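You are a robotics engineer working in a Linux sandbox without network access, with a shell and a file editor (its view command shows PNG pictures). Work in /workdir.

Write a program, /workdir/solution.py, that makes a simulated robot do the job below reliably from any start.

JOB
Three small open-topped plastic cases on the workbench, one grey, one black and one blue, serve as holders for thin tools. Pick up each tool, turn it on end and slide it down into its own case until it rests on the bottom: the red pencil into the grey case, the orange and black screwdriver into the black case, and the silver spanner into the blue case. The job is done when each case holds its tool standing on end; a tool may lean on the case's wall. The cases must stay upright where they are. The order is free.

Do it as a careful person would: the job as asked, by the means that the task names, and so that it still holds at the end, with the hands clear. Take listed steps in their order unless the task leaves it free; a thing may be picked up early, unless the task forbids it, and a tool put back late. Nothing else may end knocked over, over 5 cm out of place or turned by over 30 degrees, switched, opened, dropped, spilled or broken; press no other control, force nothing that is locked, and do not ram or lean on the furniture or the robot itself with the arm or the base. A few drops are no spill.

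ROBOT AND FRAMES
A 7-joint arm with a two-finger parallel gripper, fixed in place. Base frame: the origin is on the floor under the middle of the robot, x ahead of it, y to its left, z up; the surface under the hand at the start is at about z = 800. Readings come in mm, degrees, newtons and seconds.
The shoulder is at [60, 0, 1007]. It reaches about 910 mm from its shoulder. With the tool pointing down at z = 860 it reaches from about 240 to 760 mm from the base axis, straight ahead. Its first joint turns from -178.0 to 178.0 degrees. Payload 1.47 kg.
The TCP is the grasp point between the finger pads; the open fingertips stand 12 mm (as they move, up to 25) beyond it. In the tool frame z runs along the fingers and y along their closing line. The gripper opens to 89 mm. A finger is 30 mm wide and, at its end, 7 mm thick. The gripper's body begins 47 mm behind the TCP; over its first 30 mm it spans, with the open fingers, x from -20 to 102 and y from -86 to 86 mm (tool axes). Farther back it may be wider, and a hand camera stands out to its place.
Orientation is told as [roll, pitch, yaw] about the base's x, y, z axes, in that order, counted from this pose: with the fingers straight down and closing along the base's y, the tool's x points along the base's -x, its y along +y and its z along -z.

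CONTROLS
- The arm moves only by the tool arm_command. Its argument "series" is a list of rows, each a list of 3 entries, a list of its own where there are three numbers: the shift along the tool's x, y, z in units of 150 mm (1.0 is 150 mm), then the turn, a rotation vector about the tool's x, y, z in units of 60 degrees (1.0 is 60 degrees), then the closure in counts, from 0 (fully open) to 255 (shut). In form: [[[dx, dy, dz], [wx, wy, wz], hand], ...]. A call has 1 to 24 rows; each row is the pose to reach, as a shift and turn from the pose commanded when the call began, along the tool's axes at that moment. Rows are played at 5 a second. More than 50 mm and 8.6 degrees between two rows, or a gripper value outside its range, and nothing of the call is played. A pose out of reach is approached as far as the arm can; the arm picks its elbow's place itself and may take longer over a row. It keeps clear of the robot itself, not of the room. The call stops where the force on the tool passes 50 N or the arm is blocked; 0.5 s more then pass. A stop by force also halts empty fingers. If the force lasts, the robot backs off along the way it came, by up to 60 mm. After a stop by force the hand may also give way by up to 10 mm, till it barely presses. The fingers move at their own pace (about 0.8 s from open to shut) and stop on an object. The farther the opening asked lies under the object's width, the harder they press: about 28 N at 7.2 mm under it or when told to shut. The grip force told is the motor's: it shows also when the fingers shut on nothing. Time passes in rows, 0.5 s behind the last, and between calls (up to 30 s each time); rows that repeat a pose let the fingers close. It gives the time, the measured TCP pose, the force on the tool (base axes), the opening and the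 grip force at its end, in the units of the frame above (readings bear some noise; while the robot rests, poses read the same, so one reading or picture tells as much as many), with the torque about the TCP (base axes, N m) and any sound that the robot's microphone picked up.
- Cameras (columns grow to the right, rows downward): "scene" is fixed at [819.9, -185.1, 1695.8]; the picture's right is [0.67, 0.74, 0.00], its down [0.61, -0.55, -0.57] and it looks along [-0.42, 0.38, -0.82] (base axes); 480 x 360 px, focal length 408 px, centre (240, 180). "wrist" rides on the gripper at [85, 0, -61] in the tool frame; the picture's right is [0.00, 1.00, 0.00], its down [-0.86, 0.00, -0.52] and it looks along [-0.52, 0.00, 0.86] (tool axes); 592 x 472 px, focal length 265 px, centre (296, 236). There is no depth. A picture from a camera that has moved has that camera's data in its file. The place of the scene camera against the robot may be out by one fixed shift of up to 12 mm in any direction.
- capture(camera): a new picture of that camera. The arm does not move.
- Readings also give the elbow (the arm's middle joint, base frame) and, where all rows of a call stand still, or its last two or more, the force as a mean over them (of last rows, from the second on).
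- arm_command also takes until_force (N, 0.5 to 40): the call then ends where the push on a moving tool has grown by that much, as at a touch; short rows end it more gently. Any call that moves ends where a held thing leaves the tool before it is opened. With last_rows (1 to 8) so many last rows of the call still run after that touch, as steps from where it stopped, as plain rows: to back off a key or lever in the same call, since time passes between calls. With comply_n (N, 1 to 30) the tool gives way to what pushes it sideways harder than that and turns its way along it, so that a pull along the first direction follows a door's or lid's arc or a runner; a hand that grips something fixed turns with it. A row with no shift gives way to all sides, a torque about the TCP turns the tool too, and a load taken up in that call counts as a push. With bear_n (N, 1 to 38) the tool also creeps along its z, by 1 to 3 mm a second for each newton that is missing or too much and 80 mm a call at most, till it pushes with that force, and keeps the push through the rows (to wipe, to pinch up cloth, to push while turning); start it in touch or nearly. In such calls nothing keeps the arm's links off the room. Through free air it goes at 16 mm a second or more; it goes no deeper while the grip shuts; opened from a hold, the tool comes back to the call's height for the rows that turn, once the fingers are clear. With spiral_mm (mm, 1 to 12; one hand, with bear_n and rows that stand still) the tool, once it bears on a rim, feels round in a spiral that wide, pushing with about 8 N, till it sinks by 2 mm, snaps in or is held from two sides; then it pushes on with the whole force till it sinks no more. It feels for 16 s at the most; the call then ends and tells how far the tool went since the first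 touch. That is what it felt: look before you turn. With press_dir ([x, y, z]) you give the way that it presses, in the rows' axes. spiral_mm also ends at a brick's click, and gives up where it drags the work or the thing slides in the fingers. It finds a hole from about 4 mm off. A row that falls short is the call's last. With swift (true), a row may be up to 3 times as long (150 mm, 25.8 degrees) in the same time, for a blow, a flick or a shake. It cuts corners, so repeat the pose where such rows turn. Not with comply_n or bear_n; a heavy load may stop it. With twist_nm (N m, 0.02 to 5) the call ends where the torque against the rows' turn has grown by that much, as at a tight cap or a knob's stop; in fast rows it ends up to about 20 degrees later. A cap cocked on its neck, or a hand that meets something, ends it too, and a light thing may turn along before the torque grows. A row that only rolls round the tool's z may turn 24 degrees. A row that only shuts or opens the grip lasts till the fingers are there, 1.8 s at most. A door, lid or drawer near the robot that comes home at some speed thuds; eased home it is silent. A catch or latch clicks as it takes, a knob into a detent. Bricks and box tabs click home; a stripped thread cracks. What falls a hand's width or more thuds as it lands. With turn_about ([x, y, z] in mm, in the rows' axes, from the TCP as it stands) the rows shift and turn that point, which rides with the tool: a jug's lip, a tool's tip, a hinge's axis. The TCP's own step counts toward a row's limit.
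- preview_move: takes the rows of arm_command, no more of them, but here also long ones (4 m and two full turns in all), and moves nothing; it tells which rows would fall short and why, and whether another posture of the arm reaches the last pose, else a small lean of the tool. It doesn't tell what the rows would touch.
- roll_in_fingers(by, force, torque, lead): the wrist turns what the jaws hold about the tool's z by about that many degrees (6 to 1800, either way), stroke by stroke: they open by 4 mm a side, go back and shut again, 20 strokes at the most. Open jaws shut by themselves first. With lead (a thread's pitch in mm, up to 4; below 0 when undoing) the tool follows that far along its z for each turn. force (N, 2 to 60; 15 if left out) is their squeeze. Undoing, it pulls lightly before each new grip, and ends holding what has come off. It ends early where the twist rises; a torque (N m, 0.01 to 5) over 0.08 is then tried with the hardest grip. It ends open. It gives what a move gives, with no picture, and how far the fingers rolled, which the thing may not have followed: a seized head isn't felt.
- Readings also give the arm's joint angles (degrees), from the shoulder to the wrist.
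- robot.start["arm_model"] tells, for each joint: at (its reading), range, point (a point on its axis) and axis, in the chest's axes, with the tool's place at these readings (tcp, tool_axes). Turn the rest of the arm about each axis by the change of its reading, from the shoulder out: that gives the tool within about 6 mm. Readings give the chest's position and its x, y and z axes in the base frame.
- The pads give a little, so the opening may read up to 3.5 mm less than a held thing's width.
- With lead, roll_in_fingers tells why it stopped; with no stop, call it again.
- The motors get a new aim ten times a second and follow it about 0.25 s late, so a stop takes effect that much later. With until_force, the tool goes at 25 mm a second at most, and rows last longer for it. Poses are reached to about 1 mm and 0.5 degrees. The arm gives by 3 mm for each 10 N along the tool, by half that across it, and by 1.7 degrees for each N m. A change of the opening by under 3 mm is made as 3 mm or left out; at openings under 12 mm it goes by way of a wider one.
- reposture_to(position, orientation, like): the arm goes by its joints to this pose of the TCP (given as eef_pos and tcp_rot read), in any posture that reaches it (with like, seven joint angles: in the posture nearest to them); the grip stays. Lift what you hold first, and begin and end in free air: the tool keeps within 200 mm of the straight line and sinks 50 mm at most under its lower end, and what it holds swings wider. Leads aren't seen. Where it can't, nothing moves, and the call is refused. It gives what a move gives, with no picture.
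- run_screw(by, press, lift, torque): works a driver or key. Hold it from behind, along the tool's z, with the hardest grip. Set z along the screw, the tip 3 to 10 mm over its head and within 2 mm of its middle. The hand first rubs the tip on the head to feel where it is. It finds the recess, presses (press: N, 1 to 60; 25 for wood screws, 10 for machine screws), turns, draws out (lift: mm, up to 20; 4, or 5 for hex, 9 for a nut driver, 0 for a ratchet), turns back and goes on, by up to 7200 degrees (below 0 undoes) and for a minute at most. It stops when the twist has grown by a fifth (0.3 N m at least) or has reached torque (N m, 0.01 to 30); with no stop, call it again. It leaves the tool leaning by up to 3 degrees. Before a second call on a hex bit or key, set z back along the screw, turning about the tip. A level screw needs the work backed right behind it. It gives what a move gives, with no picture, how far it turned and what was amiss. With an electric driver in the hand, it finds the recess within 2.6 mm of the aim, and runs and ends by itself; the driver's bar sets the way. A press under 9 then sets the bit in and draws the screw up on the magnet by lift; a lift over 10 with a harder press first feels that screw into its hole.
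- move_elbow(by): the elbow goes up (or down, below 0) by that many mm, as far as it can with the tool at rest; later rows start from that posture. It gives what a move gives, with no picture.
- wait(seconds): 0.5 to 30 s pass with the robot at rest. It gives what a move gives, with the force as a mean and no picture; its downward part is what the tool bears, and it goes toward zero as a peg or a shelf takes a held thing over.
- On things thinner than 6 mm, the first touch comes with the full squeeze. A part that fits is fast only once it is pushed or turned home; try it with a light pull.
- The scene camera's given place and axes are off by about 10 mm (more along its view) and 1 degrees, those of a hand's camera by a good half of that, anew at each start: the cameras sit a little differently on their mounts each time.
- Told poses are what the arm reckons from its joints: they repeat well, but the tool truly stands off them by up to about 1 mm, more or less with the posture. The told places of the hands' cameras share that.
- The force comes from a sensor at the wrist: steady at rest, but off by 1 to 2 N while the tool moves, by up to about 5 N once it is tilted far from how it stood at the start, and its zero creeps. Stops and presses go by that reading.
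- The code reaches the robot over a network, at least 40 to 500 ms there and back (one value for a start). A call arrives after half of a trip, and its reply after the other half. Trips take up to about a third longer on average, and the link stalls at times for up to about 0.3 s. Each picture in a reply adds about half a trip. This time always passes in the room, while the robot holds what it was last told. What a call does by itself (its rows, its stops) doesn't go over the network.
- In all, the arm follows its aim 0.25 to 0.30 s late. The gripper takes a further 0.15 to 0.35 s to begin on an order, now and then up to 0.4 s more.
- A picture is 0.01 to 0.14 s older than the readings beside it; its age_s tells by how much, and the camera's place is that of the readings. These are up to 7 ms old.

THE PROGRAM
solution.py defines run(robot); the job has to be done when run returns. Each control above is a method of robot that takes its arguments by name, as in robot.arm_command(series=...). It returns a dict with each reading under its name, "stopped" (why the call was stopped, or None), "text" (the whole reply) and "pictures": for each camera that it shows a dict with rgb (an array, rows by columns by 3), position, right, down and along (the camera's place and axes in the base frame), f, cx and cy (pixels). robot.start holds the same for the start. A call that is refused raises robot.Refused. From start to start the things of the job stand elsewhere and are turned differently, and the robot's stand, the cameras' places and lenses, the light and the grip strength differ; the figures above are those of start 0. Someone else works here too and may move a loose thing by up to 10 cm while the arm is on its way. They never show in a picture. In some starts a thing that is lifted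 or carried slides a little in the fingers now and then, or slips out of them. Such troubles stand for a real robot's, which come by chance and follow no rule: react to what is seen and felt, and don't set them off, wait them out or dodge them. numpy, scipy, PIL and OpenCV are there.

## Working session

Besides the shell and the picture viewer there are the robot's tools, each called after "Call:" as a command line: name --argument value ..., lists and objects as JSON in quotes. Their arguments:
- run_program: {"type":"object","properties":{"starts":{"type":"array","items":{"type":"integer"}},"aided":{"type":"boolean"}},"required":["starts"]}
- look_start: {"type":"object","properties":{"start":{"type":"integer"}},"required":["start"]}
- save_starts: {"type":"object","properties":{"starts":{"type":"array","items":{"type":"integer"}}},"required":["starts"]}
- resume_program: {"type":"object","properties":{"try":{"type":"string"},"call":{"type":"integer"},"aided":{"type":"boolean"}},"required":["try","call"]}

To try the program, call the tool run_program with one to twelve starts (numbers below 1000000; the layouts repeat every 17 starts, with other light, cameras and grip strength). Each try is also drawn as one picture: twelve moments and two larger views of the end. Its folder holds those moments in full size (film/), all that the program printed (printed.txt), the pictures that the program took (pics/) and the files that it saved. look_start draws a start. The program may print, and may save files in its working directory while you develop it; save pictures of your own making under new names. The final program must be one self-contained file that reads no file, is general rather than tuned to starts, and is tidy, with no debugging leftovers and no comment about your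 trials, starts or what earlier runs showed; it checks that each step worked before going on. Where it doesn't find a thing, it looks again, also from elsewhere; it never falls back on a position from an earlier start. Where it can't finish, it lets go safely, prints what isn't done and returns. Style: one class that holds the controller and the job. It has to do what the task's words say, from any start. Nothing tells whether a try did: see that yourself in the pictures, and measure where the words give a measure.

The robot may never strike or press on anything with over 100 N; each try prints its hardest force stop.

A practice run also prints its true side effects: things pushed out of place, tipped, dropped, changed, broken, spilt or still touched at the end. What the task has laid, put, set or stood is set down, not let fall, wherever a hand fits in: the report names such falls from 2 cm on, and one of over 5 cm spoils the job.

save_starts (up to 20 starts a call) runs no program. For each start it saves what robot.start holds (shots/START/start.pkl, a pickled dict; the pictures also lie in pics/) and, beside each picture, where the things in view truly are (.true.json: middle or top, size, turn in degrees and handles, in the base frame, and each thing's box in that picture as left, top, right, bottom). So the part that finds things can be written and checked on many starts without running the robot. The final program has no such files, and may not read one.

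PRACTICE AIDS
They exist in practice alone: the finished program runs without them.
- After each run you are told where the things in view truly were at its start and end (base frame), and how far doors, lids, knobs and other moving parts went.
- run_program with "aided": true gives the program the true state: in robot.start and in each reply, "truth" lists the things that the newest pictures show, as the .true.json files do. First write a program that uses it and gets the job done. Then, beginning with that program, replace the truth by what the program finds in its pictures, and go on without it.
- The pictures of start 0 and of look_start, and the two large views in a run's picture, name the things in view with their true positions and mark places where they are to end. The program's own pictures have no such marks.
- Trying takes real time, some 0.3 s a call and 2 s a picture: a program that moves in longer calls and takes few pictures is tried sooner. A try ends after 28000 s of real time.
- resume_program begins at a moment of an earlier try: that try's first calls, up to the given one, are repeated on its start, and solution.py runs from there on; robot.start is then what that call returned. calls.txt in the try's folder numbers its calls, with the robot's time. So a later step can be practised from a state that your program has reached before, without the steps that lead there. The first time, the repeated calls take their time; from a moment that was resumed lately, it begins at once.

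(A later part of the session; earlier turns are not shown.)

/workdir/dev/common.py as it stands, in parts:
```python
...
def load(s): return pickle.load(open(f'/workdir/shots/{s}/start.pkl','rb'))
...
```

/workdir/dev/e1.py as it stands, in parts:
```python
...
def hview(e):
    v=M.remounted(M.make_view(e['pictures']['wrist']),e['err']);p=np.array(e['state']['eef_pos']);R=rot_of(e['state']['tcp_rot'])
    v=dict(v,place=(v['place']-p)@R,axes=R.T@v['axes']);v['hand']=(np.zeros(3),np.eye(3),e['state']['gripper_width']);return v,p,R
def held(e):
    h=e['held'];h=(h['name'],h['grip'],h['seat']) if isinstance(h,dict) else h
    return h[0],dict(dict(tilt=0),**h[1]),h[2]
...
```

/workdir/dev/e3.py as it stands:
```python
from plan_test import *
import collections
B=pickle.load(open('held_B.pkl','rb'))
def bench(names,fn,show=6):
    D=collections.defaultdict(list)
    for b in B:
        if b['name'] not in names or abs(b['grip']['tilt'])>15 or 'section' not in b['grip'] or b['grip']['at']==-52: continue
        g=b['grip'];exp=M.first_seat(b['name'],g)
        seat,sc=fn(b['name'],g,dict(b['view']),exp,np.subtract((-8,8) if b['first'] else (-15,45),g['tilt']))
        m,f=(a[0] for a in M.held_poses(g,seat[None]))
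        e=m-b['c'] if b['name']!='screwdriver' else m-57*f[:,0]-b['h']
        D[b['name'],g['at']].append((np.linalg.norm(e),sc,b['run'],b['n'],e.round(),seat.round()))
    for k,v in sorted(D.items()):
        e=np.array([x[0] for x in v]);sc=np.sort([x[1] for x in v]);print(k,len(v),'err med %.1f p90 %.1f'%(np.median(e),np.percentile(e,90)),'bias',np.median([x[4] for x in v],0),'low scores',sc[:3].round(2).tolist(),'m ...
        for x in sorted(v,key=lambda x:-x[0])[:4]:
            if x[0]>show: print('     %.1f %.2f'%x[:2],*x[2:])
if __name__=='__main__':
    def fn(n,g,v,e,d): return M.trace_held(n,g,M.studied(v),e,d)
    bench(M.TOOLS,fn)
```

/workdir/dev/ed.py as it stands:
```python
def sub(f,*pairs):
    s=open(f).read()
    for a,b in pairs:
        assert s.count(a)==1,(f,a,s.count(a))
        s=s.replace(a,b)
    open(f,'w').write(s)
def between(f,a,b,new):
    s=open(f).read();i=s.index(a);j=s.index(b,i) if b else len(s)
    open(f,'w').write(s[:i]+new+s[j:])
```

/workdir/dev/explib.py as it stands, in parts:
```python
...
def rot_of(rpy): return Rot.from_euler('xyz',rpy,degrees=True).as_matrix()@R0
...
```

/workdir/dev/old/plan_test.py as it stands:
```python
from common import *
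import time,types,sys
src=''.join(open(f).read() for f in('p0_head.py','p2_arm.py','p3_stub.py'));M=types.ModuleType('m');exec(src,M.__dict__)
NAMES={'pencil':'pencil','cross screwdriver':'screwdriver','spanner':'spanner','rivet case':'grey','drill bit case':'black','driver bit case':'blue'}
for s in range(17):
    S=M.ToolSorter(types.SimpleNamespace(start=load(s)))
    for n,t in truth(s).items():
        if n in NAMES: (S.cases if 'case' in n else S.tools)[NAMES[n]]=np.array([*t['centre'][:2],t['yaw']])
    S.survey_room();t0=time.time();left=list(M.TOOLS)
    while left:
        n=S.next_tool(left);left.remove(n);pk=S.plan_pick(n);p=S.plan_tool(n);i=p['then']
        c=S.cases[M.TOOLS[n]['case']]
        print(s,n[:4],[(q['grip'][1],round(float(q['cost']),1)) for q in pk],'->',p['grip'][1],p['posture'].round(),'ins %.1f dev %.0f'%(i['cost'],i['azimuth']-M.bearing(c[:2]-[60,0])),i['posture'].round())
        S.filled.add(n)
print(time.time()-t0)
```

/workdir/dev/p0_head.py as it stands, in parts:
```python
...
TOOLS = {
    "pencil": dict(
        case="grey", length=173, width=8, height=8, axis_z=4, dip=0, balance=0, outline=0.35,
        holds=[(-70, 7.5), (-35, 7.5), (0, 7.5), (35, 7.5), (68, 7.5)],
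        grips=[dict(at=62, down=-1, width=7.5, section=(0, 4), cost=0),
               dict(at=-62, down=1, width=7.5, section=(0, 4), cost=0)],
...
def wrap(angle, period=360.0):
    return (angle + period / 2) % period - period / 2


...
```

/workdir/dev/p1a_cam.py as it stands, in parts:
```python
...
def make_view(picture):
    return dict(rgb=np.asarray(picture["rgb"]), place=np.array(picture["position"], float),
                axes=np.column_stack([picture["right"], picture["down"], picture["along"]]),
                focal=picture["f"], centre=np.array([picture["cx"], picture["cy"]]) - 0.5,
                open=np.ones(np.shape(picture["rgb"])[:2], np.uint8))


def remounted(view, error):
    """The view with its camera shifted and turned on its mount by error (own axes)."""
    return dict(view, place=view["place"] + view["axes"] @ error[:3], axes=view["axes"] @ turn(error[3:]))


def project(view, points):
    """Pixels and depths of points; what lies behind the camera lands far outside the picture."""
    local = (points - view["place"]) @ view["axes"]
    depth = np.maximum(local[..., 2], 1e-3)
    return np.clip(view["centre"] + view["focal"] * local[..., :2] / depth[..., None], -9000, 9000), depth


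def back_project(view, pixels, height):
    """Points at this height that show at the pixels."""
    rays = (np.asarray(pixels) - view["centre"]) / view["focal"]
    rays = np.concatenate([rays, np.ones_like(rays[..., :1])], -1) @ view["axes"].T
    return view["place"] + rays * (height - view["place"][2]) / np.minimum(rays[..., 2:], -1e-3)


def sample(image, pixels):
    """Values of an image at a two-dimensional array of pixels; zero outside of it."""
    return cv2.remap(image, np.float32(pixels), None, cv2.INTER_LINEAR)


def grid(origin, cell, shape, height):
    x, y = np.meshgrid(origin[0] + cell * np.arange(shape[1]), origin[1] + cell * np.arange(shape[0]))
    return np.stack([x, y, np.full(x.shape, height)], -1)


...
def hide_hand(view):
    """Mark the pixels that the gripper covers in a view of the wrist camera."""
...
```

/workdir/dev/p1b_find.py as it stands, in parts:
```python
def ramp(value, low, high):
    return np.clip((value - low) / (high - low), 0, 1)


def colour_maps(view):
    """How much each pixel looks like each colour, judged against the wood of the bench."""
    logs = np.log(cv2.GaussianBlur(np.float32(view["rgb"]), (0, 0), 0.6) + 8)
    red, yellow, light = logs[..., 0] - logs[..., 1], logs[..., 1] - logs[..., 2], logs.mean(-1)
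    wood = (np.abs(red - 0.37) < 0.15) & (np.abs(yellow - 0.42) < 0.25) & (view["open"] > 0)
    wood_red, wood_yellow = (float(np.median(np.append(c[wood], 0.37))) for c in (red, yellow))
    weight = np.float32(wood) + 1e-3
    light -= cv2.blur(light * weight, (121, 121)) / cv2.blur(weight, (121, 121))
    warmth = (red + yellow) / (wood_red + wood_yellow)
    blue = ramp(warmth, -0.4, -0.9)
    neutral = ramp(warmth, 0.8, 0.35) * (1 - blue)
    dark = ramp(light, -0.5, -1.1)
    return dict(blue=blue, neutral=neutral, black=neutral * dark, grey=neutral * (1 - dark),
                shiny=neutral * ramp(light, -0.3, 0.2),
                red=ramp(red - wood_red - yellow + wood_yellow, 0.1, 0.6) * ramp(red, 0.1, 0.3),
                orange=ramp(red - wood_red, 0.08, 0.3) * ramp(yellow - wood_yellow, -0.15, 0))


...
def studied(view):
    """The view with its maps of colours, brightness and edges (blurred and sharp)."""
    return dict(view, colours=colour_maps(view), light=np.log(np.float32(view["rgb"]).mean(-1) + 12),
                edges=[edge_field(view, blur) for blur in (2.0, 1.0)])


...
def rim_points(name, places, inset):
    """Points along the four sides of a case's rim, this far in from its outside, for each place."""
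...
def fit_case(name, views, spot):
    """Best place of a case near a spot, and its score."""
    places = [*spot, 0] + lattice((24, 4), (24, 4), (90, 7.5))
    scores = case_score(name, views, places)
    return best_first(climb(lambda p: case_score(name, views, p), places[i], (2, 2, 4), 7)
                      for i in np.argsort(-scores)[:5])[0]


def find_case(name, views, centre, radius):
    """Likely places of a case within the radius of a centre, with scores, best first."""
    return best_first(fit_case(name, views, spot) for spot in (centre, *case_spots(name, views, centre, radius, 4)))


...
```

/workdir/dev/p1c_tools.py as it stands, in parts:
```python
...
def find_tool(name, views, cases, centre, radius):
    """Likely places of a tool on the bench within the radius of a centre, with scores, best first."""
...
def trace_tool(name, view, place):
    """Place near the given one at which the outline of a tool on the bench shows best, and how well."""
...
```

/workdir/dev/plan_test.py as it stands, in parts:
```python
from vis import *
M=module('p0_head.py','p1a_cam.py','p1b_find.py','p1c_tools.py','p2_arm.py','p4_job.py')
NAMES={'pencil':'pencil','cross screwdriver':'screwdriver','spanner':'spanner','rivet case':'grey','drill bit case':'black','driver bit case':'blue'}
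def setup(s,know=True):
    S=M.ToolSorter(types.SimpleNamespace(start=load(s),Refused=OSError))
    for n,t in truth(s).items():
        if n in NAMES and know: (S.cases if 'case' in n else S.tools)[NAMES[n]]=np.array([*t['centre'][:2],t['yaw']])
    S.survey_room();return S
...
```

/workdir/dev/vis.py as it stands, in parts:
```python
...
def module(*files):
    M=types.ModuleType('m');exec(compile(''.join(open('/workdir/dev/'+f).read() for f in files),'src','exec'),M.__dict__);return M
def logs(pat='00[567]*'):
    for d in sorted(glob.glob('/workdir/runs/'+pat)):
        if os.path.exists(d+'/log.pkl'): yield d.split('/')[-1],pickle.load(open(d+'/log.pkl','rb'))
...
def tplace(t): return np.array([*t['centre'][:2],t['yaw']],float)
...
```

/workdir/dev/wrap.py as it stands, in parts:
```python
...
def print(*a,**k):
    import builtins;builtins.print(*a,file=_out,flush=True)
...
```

View /workdir/view/g3.png

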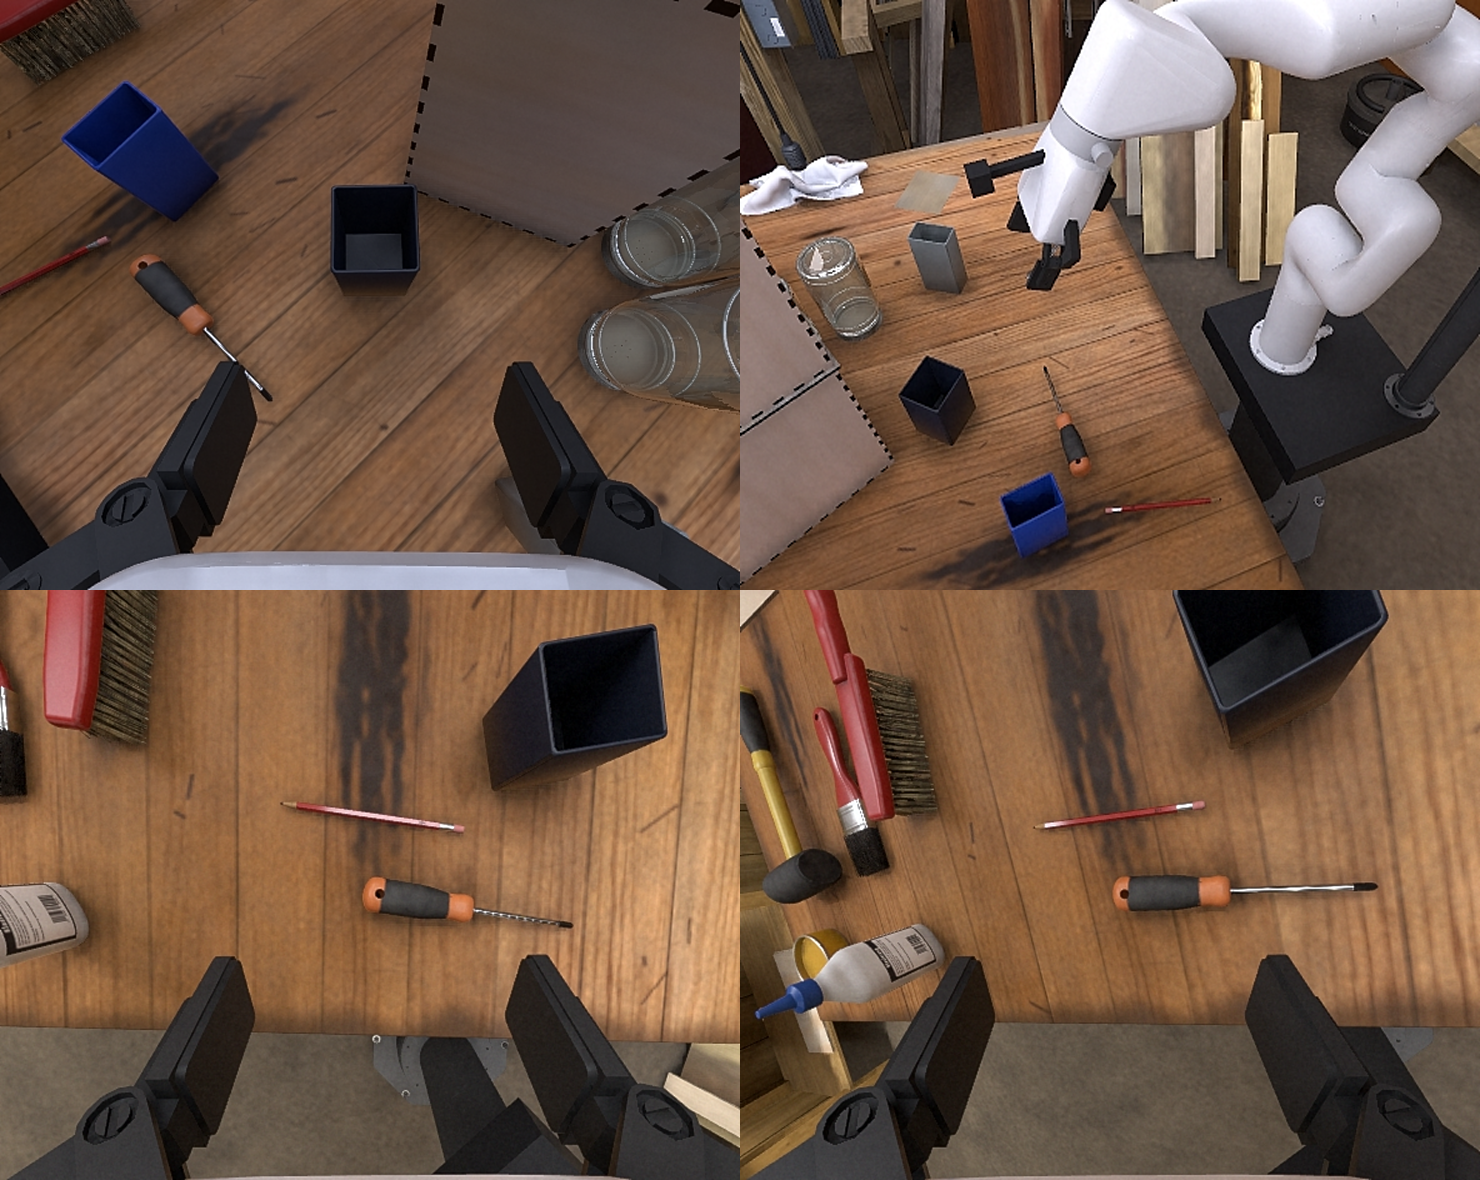

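```bash
cd /workdir/dev; nproc; free -g | head -2; cat > h0.py <<'E'
# dataset of views with truth
from plan_test import *
D=[]
for run,L in list(logs('009*'))+list(logs('01*')):
    T={};err=[e['err'] for e in L if e['err'] is not None][-1]
    for e in L:
        T.update(e['truth'])
        if not e['pictures']: continue
        st=e['stack']
        kind='first' if e['n']==0 else 'survey' if 'survey' in st and 'wrist' in e['pictures'] else 'scene' if 'scene' in e['pictures'] else 'case' if 'seek_case' in st and 'look_at' in st else 'tool' if 'seek_tool' in st and 'look_at' in st else 'pick' if st[1]=='pick' else 'after' if st[1]=='stands_in_case' else None
        if not kind: continue
        cam='wrist' if 'wrist' in e['pictures'] else 'scene'
        v=M.make_view(e['pictures'][cam])
        if cam=='wrist':
            v=M.remounted(v,err);v['hand']=(np.array(e['state']['eef_pos']),rot_of(e['state']['tcp_rot']),e['state']['gripper_width']);M.hide_hand(v)
        D.append(dict(run=run,n=e['n'],kind=kind,view=v,truth=dict(e['truth']),all=dict(T),filled=e['filled'] or set(),held=e['held'],stack=st))
pickle.dump(D,open('views.pkl','wb'));print(len(D))
E
python h0.py; cat > h1.py <<'E'
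from plan_test import *
import cv2,collections
D=pickle.load(open('views.pkl','rb'))
R=collections.defaultdict(lambda:collections.defaultdict(list))
for d in D:
    if d['kind'] not in('case','survey'): continue
    v=d['view'];logs_=np.log(cv2.GaussianBlur(np.float32(v['rgb']),(0,0),.6)+8)
    red,yel,light=logs_[...,0]-logs_[...,1],logs_[...,1]-logs_[...,2],logs_.mean(-1)
    wood=(abs(red-.37)<.15)&(abs(yel-.42)<.25)&(v['open']>0)
    R[d['run']]['wood'].append([np.median(c[wood]) for c in (red,yel,light)])
    for c in M.CASES:
        t=d['truth'].get(c)
        if not t: continue
        px=M.project(v,M.rim_points(c,tplace(t)[None],8))[0]
        if M.sample(v['open'],px).min()<1: continue
        R[d['run']][c].append([np.median(M.sample(x,px)) for x in (red,yel,light)])
for r,x in R.items(): print(r[4:],*['%s %s'%(k[:2],np.median(x[k],0).round(2)) for k in ('wood','black','grey','blue') if x[k]])
E
python h1.py
```

```text
2
               total        used        free      shared  buff/cache   available
Mem:               3           0           3           0           0           3
1029
start102 wo [0.3 0.3 4.6] bl [-0.1 -0.3  2.9] gr [-0.1 -0.   4. ] bl [-0.4 -1.   3.1]
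start103 wo [0.3 0.4 4.8] bl [ 0.  -0.2  3. ] gr [-0.   0.   4.1] bl [-0.5 -0.9  3.5]
start104 wo [0.3 0.3 4.9] bl [ 0.  -0.2  3. ] gr [-0.  -0.   4.1] bl [-0.6 -1.   3.5]
start105 wo [0.4 0.4 4.7] bl [ 0.  -0.2  2.9] gr [0.  0.1 4. ] bl [-0.7 -0.9  3.6]
start106 wo [0.4 0.4 4.8] bl [ 0.  -0.2  3.1] gr [0. 0. 4.] bl [-0.7 -0.9  3.7]
start107 wo [0.3 0.4 4.9] bl [-0.  -0.3  3. ] gr [-0.   0.   4.3] bl [-0.7 -0.9  3.6]
start108 wo [0.4 0.4 4.6] bl [ 0.  -0.1  2.7] gr [ 0.  -0.   3.8] bl [-0.6 -1.   3.3]
start109 wo [0.3 0.4 4.7] bl [-0.1 -0.2  3.2] gr [-0.1 -0.   4.5] bl [-0.6 -1.   3.3]
start110 wo [0.4 0.4 4.6] bl [ 0.  -0.2  2.8] gr [ 0.  -0.   3.9] bl [-0.6 -1.   3.3]
start111 wo [0.4 0.3 4.7] bl [-0.  -0.3  2.9] gr [ 0.  -0.   4.1] bl [-0.6 -1.   3.5]
start112 wo [0.4 0.4 4.7] bl [ 0.  -0.2  2.8] gr [0.  0.  4.1] bl [-0.6 -1.   3.4]
start113 wo [0.3 0.3 4.6] bl [-0.1 -0.3  3. ] gr [-0.1 -0.1  4.2] bl [-0.4 -1.   3.2]
start114 wo [0.4 0.4 4.8] bl [ 0.  -0.3  3.1] gr [0.  0.  4.1] bl [-0.7 -1.   3.5]
start115 wo [0.3 0.3 4.8] bl [ 0.  -0.2  2.7] gr [-0.  -0.   4.2] bl [-0.7 -1.   3.7]
start116 wo [0.3 0.3 4.8] bl [-0.  -0.3  3. ] gr [-0.1 -0.1  4.1] bl [-0.7 -1.   3.5]
start117 wo [0.3 0.4 4.8] bl [-0.  -0.3  2.8] gr [-0.  -0.   4.3] bl [-0.6 -1.   3.5]
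start118 wo [0.4 0.4 4.7] bl [ 0.  -0.2  2.8] gr [-0.  0.  4.] bl [-0.7 -1.   3.5]
start119 wo [0.3 0.3 4.9] bl [-0.1 -0.3  3.3] gr [-0.  -0.   4.1] bl [-0.5 -1.   3.4]
start120 wo [0.3 0.4 4.7] bl [ 0.  -0.2  2.8] gr [0. 0. 4.] bl [-0.6 -0.9  3.4]
start121 wo [0.3 0.3 4.7] bl [-0.  -0.3  2.8] gr [-0.1 -0.1  4.1] bl [-0.8 -1.   3.5]
start122 wo [0.3 0.3 4.6] bl [-0.1 -0.3  2.9] gr [-0.1 -0.1  3.9] bl [-0.7 -1.   3.3]
start123 wo [0.3 0.4 4.8] bl [-0.1 -0.2  3. ] gr [-0.  0.  4.] bl [-0.7 -0.9  3.8]
start124 wo [0.2 0.3 4.8] bl [-0.1 -0.2  2.8] gr [-0.1 -0.1  4.2] bl [-0.8 -1.1  3.4]
start125 wo [0.4 0.4 4.6] bl [ 0.  -0.1  2.7] gr [0.  0.  3.8] bl [-0.7 -1.   3.3]
start126 wo [0.3 0.3 4.6] bl [-0.1 -0.4  2.7] gr [-0.1 -0.1  4.1] bl [-0.4 -1.1  3.1]
start127 wo [0.4 0.4 4.4] bl [ 0.  -0.1  2.7] gr [-0.   0.   3.8] bl [-0.4 -1.   3.2]
start128 wo [0.3 0.4 4.8] bl [-0.  -0.3  3.1] gr [-0.   0.   4.4] bl [-0.7 -0.9  3.7]
start129 wo [0.3 0.4 4.7] bl [-0.  -0.2  2.7] gr [-0.   0.   4.1] bl [-0.6 -1.   3.2]
start130 wo [0.3 0.3 4.7] bl [-0.  -0.3  3.1] gr [-0.  -0.   4.3] bl [-0.7 -1.   3.4]
start131 wo [0.3 0.3 4.6] bl [-0.1 -0.3  2.8] gr [-0.  -0.1  4.1] bl [-0.6 -1.   3.2]
start132 wo [0.3 0.3 5.1] bl [-0.1 -0.2  3.1] gr [-0.1 -0.   4.4] bl [-0.8 -1.   3.8]
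start133 wo [0.3 0.3 4.8] bl [-0.1 -0.3  3. ] gr [-0. -0.  4.] bl [-0.7 -1.   3.5]
```

```bash
cd /workdir/dev; cat >> h1.py <<'E'
print()
np.set_printoptions(precision=2)
W=np.array([np.median(x['wood'],0) for x in R.values()]);print('wood sum',np.percentile(W[:,0]+W[:,1],[0,10,50,90,100]))
for k in ('black','grey','blue'):
    A=np.array([[np.median(np.array(x[k])[:,:2].sum(1)),np.median(np.array(x['wood'])[:,:2].sum(1))] for x in R.values()])
    for nm,val in (('ratio',A[:,0]/A[:,1]),('diff',A[:,0]-A[:,1]+.72)): print(k,nm,np.percentile(val,[0,10,50,90,100]))
    a=np.concatenate([np.array(x[k])[:,:2].sum(1)-np.array(x['wood'])[:,:2].sum(1).mean()+.72 for x in R.values()]);print('   all views',np.percentile(a,[0,1,10,50,90,99,100]))
E
python h1.py | tail -10
```

```text
wood sum [0.51 0.59 0.69 0.75 0.84]
black ratio [-0.82 -0.58 -0.41 -0.18 -0.07]
black diff [-0.35 -0.3  -0.22 -0.1  -0.08]
   all views [-0.42 -0.41 -0.35 -0.25 -0.06  0.03  0.07]
grey ratio [-0.41 -0.24 -0.04  0.03  0.09]
grey diff [-0.05 -0.04 -0.    0.02  0.04]
   all views [-0.07 -0.05 -0.03 -0.01  0.02  0.04  0.04]
blue ratio [-3.56 -3.03 -2.29 -2.1  -1.79]
blue diff [-1.73 -1.69 -1.62 -1.43 -1.35]
   all views [-1.85 -1.77 -1.72 -1.61 -1.38 -1.1  -0.41]
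```

```bash
cd /workdir/dev; mkdir -p old/v3; cp p*.py wrap.py old/v3/; cat > x.py <<'E'
from ed import *
sub('p1a_cam.py',('''    warmth = (red + yellow) / (wood_red + wood_yellow)
    blue = ramp(warmth, -0.4, -0.9)
    neutral = ramp(warmth, 0.8, 0.35) * (1 - blue)
''','''    coolness = wood_red + wood_yellow - red - yellow
    blue = ramp(coolness, 1.2, 1.6)
    neutral = ramp(coolness, 0.14, 0.46) * (1 - blue)
'''))
E
python x.py; cat > h2.py <<'E'
# case scores near the truth, old vs new
from plan_test import *
import collections
O=module(*['old/v3/'+f for f in ('p0_head.py','p1a_cam.py','p1b_find.py','p1c_tools.py')])
D=pickle.load(open('views.pkl','rb'))
R=collections.defaultdict(list)
for d in D:
    if d['kind'] not in('case','scene','after') or (d['kind']=='scene' and 'survey' not in d['stack']): continue
    vs=[m.studied(d['view']) for m in (O,M)]
    for c in M.CASES:
        t=d['truth'].get(c)
        if not t: continue
        p=tplace(t);px=M.project(vs[0],np.array([*p[:2],910.]))[0]
        if d['kind']!='scene' and np.linalg.norm(px-[296,180])>50: continue
        r=[m.fit_case(c,[v],p[:2]) for m,v in zip((O,M),vs)]
        R[d['kind'],c].append((r[0][1],r[1][1],np.linalg.norm(r[0][0][:2]-p[:2]),np.linalg.norm(r[1][0][:2]-p[:2]),d['run'],d['n']))
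np.set_printoptions(precision=2,suppress=True)
for k,v in sorted(R.items()):
    A=np.array([x[:4] for x in v]);print(k,len(v),'old',np.sort(A[:,0])[:4],'new',np.sort(A[:,1])[:4],np.median(A[:,:2],0),'err',np.sort(A[:,3])[-3:],min(v,key=lambda x:x[1])[4:])
E
time python h2.py
```

```text
('after', 'black') 21 old [0.57 0.67 0.68 0.68] new [0.57 0.67 0.68 0.68] [0.75 0.75] err [3.77 3.82 4.16] ('012_start126', 89)
('after', 'blue') 22 old [0.79 0.79 0.8  0.8 ] new [0.79 0.79 0.8  0.8 ] [0.85 0.85] err [3.47 3.6  4.07] ('011_start120', 66)
('after', 'grey') 22 old [0.64 0.65 0.65 0.65] new [0.64 0.65 0.65 0.65] [0.72 0.72] err [3.8  4.06 4.69] ('010_start114', 166)
('case', 'black') 86 old [0.57 0.61 0.67 0.68] new [0.57 0.61 0.67 0.68] [0.78 0.78] err [3.98 4.01 4.81] ('012_start126', 54)
('case', 'blue') 61 old [0.76 0.77 0.78 0.79] new [0.76 0.77 0.78 0.79] [0.85 0.85] err [4.41 5.21 5.74] ('009_start107', 300)
('case', 'grey') 60 old [0.65 0.68 0.69 0.7 ] new [0.65 0.68 0.69 0.7 ] [0.76 0.76] err [4.31 4.54 4.79] ('009_start103', 82)
('scene', 'black') 32 old [0.42 0.54 0.57 0.59] new [0.42 0.54 0.57 0.59] [0.79 0.79] err [30.22 32.59 33.13] ('009_start110', 11)
('scene', 'blue') 32 old [0.47 0.47 0.55 0.73] new [0.47 0.47 0.55 0.73] [0.84 0.84] err [28.96 28.96 34.78] ('009_start107', 11)
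('scene', 'grey') 32 old [0.46 0.47 0.48 0.58] new [0.46 0.47 0.48 0.58] [0.69 0.69] err [30.72 31.92 37.85] ('011_start119', 14)Traceback (most recent call last):
  File "/workdir/dev/x.py", line 2, in <module>
    sub('p1a_cam.py',('''    warmth = (red + yellow) / (wood_red + wood_yellow)
    ~~~^^^^^^^^^^^^^^^^^^^^^^^^^^^^^^^^^^^^^^^^^^^^^^^^^^^^^^^^^^^^^^^^^^^^^^^^
        blue = ramp(warmth, -0.4, -0.9)
        ^^^^^^^^^^^^^^^^^^^^^^^^^^^^^^^
    ...<3 lines>...
        neutral = ramp(coolness, 0.14, 0.46) * (1 - blue)
        ^^^^^^^^^^^^^^^^^^^^^^^^^^^^^^^^^^^^^^^^^^^^^^^^^
    '''))
    ^^^^^
  File "/workdir/dev/ed.py", line 4, in sub
    assert s.count(a)==1,(f,a,s.count(a))
           ^^^^^^^^^^^^^
AssertionError: ('p1a_cam.py', '    warmth = (red + yellow) / (wood_red + wood_yellow)\n    blue = ramp(warmth, -0.4, -0.9)\n    neutral = ramp(warmth, 0.8, 0.35) * (1 - blue)\n', 0)

real	1m33.854s
user	1m31.175s
sys	0m2.827s
```

```bash
cd /workdir/dev; grep -n "^def " p1a_cam.py p1b_find.py | cut -c1-70; sed -i 's/p1a_cam.py/p1b_find.py/' x.py; python x.py && time python h2.py
```

```text
p1a_cam.py:7:def make_view(picture):
p1a_cam.py:14:def remounted(view, error):
p1a_cam.py:19:def project(view, points):
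p1a_cam.py:26:def back_project(view, pixels, height):
p1a_cam.py:33:def sample(image, pixels):
p1a_cam.py:38:def grid(origin, cell, shape, height):
p1a_cam.py:43:def top_view(view, points, reach=950):
p1a_cam.py:50:def grain_features(view):
p1a_cam.py:63:def match_features(first, second, gate):
p1a_cam.py:74:def calibrate(views):
p1a_cam.py:94:def hide_hand(view):
p1b_find.py:3:def ramp(value, low, high):
p1b_find.py:7:def colour_maps(view):
p1b_find.py:25:def edge_field(view, blur):
p1b_find.py:35:def studied(view):
p1b_find.py:41:def edge_match(field, pixels, steps):
p1b_find.py:47:def lattice(*spans):
p1b_find.py:53:def best_first(fits):
p1b_find.py:58:def climb(score, guess, steps, rounds=6):
p1b_find.py:70:def case_spots(name, views, centre, radius, count):
p1b_find.py:91:def rim_points(name, places, inset):
p1b_find.py:100:def case_score(name, views, places):
p1b_find.py:117:def fit_case(name, views, spot):
p1b_find.py:125:def find_case(name, views, centre, radius):
p1b_find.py:130:def change_in_case(name, views, places):
('after', 'black') 21 old [0.57 0.67 0.68 0.68] new [0.68 0.69 0.7  0.7 ] [0.75 0.76] err [3.01 3.78 4.24] ('011_start120', 208)
('after', 'blue') 22 old [0.79 0.79 0.8  0.8 ] new [0.76 0.77 0.78 0.79] [0.85 0.82] err [3.51 4.05 4.13] ('012_start124', 87)
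('after', 'grey') 22 old [0.64 0.65 0.65 0.65] new [0.64 0.65 0.65 0.65] [0.72 0.73] err [3.68 3.8  4.85] ('010_start114', 166)
('case', 'black') 86 old [0.57 0.61 0.67 0.68] new [0.64 0.67 0.71 0.71] [0.78 0.81] err [3.73 4.04 4.81] ('009_start109', 44)
('case', 'blue') 61 old [0.76 0.77 0.78 0.79] new [0.73 0.74 0.74 0.77] [0.85 0.82] err [5.25 5.73 5.79] ('009_start102', 67)
('case', 'grey') 60 old [0.65 0.68 0.69 0.7 ] new [0.65 0.68 0.69 0.7 ] [0.76 0.76] err [4.31 4.61 4.79] ('009_start103', 82)
('scene', 'black') 32 old [0.42 0.54 0.57 0.59] new [0.44 0.58 0.72 0.76] [0.79 0.85] err [30.22 32.87 33.06] ('009_start110', 11)
('scene', 'blue') 32 old [0.47 0.47 0.55 0.73] new [0.47 0.49 0.56 0.66] [0.84 0.84] err [28.51 28.95 33.62] ('009_start107', 11)
('scene', 'grey') 32 old [0.46 0.47 0.48 0.58] new [0.45 0.47 0.48 0.58] [0.69 0.69] err [30.8  31.92 37.63] ('011_start119', 14)
real	1m36.420s
user	1m33.048s
sys	0m3.351s
```

```bash
cd /workdir/dev; sed -i 's/blue = ramp(coolness, 1.2, 1.6)/blue = ramp(coolness, 1.15, 1.5)/' p1b_find.py; cat > h3.py <<'E'
from plan_test import *
import collections
D=pickle.load(open('views.pkl','rb'))
runs=sorted({d['run'] for d in D});part=int(sys.argv[1])
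for run in runs[part::2]:
    ds=[d for d in D if d['run']==run];S=setup(int(run.split('start')[1])%17,False)
    vs=[M.studied(d['view']) for d in ds if d['kind'] in('first','survey')];T=[d for d in ds if d['kind']=='scene'][0]
    sc=M.studied(T['view']);T=T['all'];out=run[4:];cases={}
    for c in M.CASES:
        for lab,V,tol in (('w',vs,8),('s',[sc],45)):
            f=M.find_case(c,V,S.middle,650)
            good=[s for p,s in f if np.linalg.norm(p[:2]-T[c]['centre'][:2])<tol];bad=[s for p,s in f if np.linalg.norm(p[:2]-T[c]['centre'][:2])>60]
            g,b=max(good+[0]),max(bad+[0])
            if g<.65 or b>g-.12: out+=' | %s %s good %.2f bad %.2f'%(c,lab,g,b)
        cases[c]=tplace(T[c])
    for n in M.TOOLS:
        f=M.find_tool(n,vs,cases,S.middle,650);t=tplace(T[n])
        good=[s for p,s in f if np.linalg.norm(p[:2]-t[:2])<12 and abs(M.wrap(p[2]-t[2]))<10];bad=[s for p,s in f if np.linalg.norm(p[:2]-t[:2])>12 or abs(M.wrap(p[2]-t[2]))>10]
        g,b=max(good+[0]),max(bad+[0])
        if g<.75 or b>g-.08: out+=' | %s good %.2f bad %.2f'%(n,g,b)
    print(out,flush=True)
E
(OMP_NUM_THREADS=1 python h3.py 0 > /tmp/a0 & OMP_NUM_THREADS=1 python h3.py 1 > /tmp/a1; wait); cat /tmp/a0 /tmp/a1 | sort
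```

```text
start102 | grey s good 0.00 bad 0.49 | pencil good 0.84 bad 0.78
start103 | spanner good 0.87 bad 0.79
start104 | grey s good 0.00 bad 0.44 | pencil good 0.89 bad 0.83
start105 | pencil good 0.87 bad 0.79
start106 | spanner good 0.87 bad 0.81
start107 | pencil good 0.90 bad 0.82 | spanner good 0.88 bad 0.80
start108 | spanner good 0.86 bad 0.78
start109
start110 | black s good 0.00 bad 0.60 | blue s good 0.00 bad 0.08 | spanner good 0.85 bad 0.80
start111 | grey s good 0.65 bad 0.50 | spanner good 0.87 bad 0.81
start112 | spanner good 0.84 bad 0.79
start113 | grey s good 0.52 bad 0.54 | spanner good 0.88 bad 0.80
start114 | grey s good 0.00 bad 0.44 | pencil good 0.87 bad 0.80 | screwdriver good 0.80 bad 0.72
start115 | black w good 0.00 bad 0.42 | pencil good 0.90 bad 0.83 | spanner good 0.88 bad 0.81
start116 | pencil good 0.86 bad 0.78
start117 | spanner good 0.87 bad 0.79
start118 | grey s good 0.00 bad 0.45 | spanner good 0.84 bad 0.78
start119 | grey s good 0.00 bad 0.54 | pencil good 0.75 bad 0.71
start120
start121 | grey s good 0.00 bad 0.47 | pencil good 0.88 bad 0.81
start122 | pencil good 0.87 bad 0.79
start123 | spanner good 0.86 bad 0.80
start124 | spanner good 0.86 bad 0.79
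start125 | spanner good 0.86 bad 0.78
start126 | pencil good 0.85 bad 0.77
start127 | grey s good 0.00 bad 0.34 | pencil good 0.94 bad 0.87
start128 | spanner good 0.84 bad 0.79
start129 | spanner good 0.87 bad 0.81
start130 | spanner good 0.86 bad 0.81
start131 | pencil good 0.83 bad 0.76 | screwdriver good 0.82 bad 0.74
start132 | black w good 0.00 bad 0.36 | pencil good 0.90 bad 0.84 | spanner good 0.89 bad 0.82
start133 | blue w good 0.00 bad 0.12
```

```bash
cd /workdir/dev; cat > h4.py <<'E'
from plan_test import *
D=pickle.load(open('views.pkl','rb'));part=int(sys.argv[1]);out=[]
D=[(i,d) for i,d in enumerate(D) if d['kind'] in('tool','case')][part::2]
for i,d in D:
    v=M.studied(d['view']);T=d['all'];cases={c:tplace(T[c]) for c in M.CASES if c in T}
    spot=M.back_project(v,np.array([296,180.]),800)[:2]
    for n in M.TOOLS:
        if d['kind']=='case' and (i+len(n))%2: continue
        t=d['truth'].get(n);t=tplace(t) if t and t['centre'][2]<830 else None
        for p,s in M.find_tool(n,[v],cases,spot,190):
            if s<.4: continue
            q,o=M.trace_tool(n,v,p)
            near=t is not None and np.linalg.norm(p[:2]-t[:2])
            cls='false' if t is None or near>140 else 'true' if near<12 and abs(M.wrap(p[2]-t[2]))<8 else 'flip' if near<40 and abs(M.wrap(p[2]-t[2]))>170 else 'part'
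            out.append(dict(i=i,run=d['run'],n=d['n'],kind=d['kind'],name=n,p=p,q=q,s=s,o=o,cls=cls,t=t,off=np.linalg.norm(p[:2]-spot)))
pickle.dump(out,open('cand%d.pkl'%part,'wb'))
E
time (OMP_NUM_THREADS=1 python h4.py 0 & OMP_NUM_THREADS=1 python h4.py 1; wait)
cat > h5.py <<'E'
import pickle,numpy as np,cv2
import matplotlib;matplotlib.use('Agg');import matplotlib.pyplot as plt
C=sum((pickle.load(open('cand%d.pkl'%i,'rb')) for i in (0,1)),[])
f,ax=plt.subplots(1,3,figsize=(16,6))
for a,n in zip(ax,('pencil','screwdriver','spanner')):
    for cls,col in (('false','r'),('part','orange'),('flip','b'),('true','g')):
        for near,m in ((1,'o'),(0,'x')):
            x=[c for c in C if c['name']==n and c['cls']==cls and (c['off']<70)==near];a.scatter([c['s'] for c in x],[c['o'] for c in x],c=col,s=12,marker=m)
    a.set_title(n);a.grid()
plt.tight_layout();plt.savefig('/workdir/view/h5.png')
E
python h5.py
```

```text
real	6m56.935s
user	13m12.026s
sys	0m23.564s
Traceback (most recent call last):
  File "/workdir/dev/h5.py", line 2, in <module>
    import matplotlib;matplotlib.use('Agg');import matplotlib.pyplot as plt
    ^^^^^^^^^^^^^^^^^
ModuleNotFoundError: No module named 'matplotlib'
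```

```bash
cd /workdir/dev; cat > h5.py <<'E'
import pickle,numpy as np,cv2
C=sum((pickle.load(open('cand%d.pkl'%i,'rb')) for i in (0,1)),[])
ims=[]
for n in ('pencil','screwdriver','spanner'):
    im=np.full((620,520,3),255,np.uint8);P=lambda s,o:(int((s-.38)*800),int(600-o*480))
    for s in np.arange(.4,1.01,.1): cv2.line(im,P(s,0),P(s,1.25),(220,)*3);cv2.putText(im,'%.1f'%s,P(s,-.03),0,.4,0)
    for o in np.arange(0,1.25,.1): cv2.line(im,P(.4,o),P(1,o),(220,)*3);cv2.putText(im,'%.1f'%o,P(.38,o),0,.4,0)
    for cls,col in (('false',(0,0,255)),('part',(0,160,255)),('flip',(255,0,0)),('true',(0,150,0))):
        for c in C:
            if c['name']==n and c['cls']==cls: cv2.circle(im,P(c['s'],c['o']),3,col,-1 if c['off']<70 else 1)
    cv2.putText(im,n,(60,20),0,.6,0);ims.append(im)
cv2.imwrite('/workdir/view/h5.png',np.hstack(ims))
E
python h5.py
```

```text
(no output)
```

View /workdir/view/h5.png

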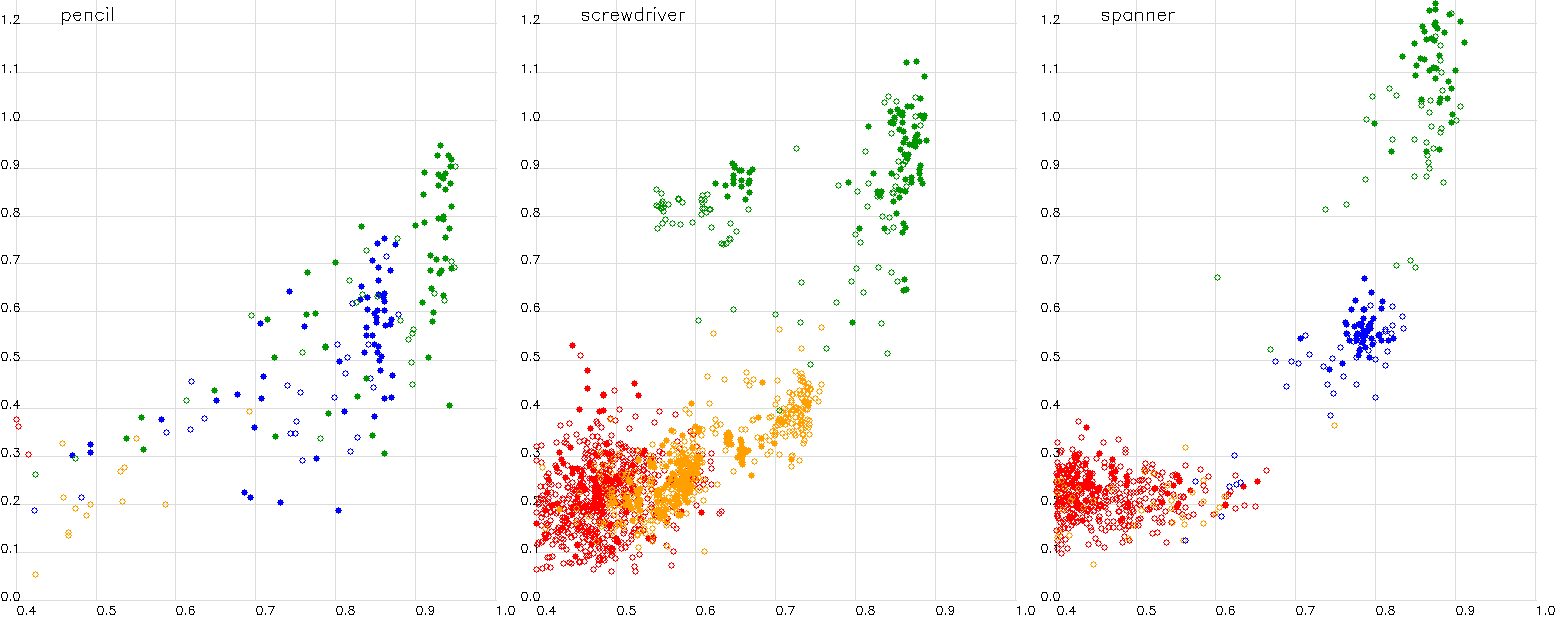

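```bash
cd /workdir/dev; cat > e2.py <<'E'
from e1 import *
B=[]
for run,L in list(logs('00[89]*'))+list(logs('01*')):
    for i,e in enumerate(L):
        if e['pictures'] and 'see_seat' in e['stack'] and e['held'] and 'wrist' in e['pictures']:
            nm,g,seat=held(e)
            if nm not in e['truth'] or e['state']['gripper_width']<3: continue
            v,p,R=hview(e);t=e['truth'][nm];c=R.T@(t['centre']-p);h=R.T@(t['handles'][0]-p) if t.get('handles') else None
            first=e['state']['eef_pos'][2]<850;sc=None
            for x in L[i+1:i+2]:
                if x['pictures'] and 'scene' in x['pictures'] and 'line_up' in x['stack']:
                    case=M.TOOLS[nm]['case'];sv=M.studied(M.make_view(x['pictures']['scene']))
                    pl,s=M.find_case(case,[sv],e['cases'][case][:2],60)[0]
                    if s>.55:
                        sv=M.make_view(x['pictures']['scene']);sv['place']=sv['place']+(e['cases'][case]-pl)*[1,1,0]
                        sc=dict(sv,place=(sv['place']-p)@R,axes=R.T@sv['axes'])
            B.append(dict(run=run[4:],n=e['n'],name=nm,grip=g,prev=seat,view=v,scene=sc,c=c,h=h,first=first,R=R,t=t))
pickle.dump(B,open('held_B.pkl','wb'));print(len(B),sum(b['scene'] is not None for b in B))
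E
python e2.py; time python e3.py
```

```text
356 96
('pencil', -62) 36 err med 3.1 p90 5.9 bias [ 2.  0. -2.] low scores [0.14, 0.55, 0.58] med 0.73
     88.7 0.14 start131 107 [-88.   1.  10.] [12. 25.  1.  9.]
     8.0 0.80 start119 185 [ 7.  0. -4.] [ 5. 22.  0. 16.]
     7.2 0.72 start119 187 [ 6.  0. -4.] [ 4. 23.  0. 16.]
     6.9 0.85 start111 48 [ 7. -1.  0.] [ 2. 22.  1. -0.]
('pencil', 62) 68 err med 2.1 p90 5.4 bias [1. 0. 0.] low scores [0.35, 0.39, 0.39] med 0.77
     27.3 0.48 start133 112 [-3.  2. 27.] [-0. 31.  1.  6.]
     24.0 0.45 start133 117 [-3.  2. 24.] [ 1. 31.  1.  3.]
     14.4 0.39 start129 52 [-2. -0. 14.] [ 0. 29. -0. -5.]
     14.2 0.35 start120 105 [ -3.  -3. -14.] [-1. 24. -1.  5.]
('screwdriver', 38) 122 err med 2.1 p90 3.4 bias [1. 0. 0.] low scores [0.41, 0.42, 0.44] med 0.62
     24.9 0.42 start107 69 [ 10.  -0. -23.] [ 1. 13.  0.  8.]
     24.1 0.85 start128 180 [ -5.   0. -23.] [-2. 14.  0.  3.]
     21.1 0.60 start116 164 [ -3.   0. -21.] [-3. 11.  0.  5.]
     18.8 0.59 start120 193 [ -2.   1. -19.] [-2. 13.  1.  5.]
('spanner', -46) 44 err med 2.5 p90 3.7 bias [-2.  0.  0.] low scores [0.49, 0.5, 0.52] med 0.61
('spanner', 40) 64 err med 2.3 p90 4.4 bias [ 0.5  0.  -1. ] low scores [0.45, 0.46, 0.5] med 0.65
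     9.3 0.62 start126 144 [ 9.  1. -2.] [10. 22.  0. -2.]
     8.5 0.56 start126 146 [ 2. -1. -8.] [ 2. 18. -3. -6.]
real	3m46.067s
user	3m30.727s
sys	0m18.672s
```

```bash
cd /workdir/dev; cat > g4.py <<'E'
from plan_test import *
import cv2
B=pickle.load(open('held_B.pkl','rb'))
rng=np.random.default_rng(0)
want=[('start107',69),('start128',180),('start116',164),('start120',193),('start117',226)]
S=[b for b in B if (b['run'],b['n']) in want]+list(rng.choice([b for b in B if b['name']=='screwdriver' and b['grip']['at']==38],7))
P=[b for b in B if (b['run'],b['n']) in [('start133',112),('start133',117),('start129',52),('start120',105)]]+list(rng.choice([b for b in B if b['name']=='pencil'],8))
rows=[]
for G,col in ((S,'orange'),(P,'red')):
    ims=[]
    for b in G:
        v=M.studied(b['view']);x=int(M.project(v,np.array([-20,0,20.]))[0][0])
        a=v['rgb'][210:,x-17:x+17];c=np.uint8(255*np.dstack([v['colours'][col]]*3))[210:,x-17:x+17]
        ims.append(cv2.resize(np.hstack([np.uint8(255*(a/255)**.7),c]),None,fx=2,fy=2,interpolation=cv2.INTER_NEAREST))
    rows.append(np.hstack(ims))
cv2.imwrite('/workdir/view/g4.png',np.vstack(rows)[...,::-1])
E
python g4.py
```

```text
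(no output)
```

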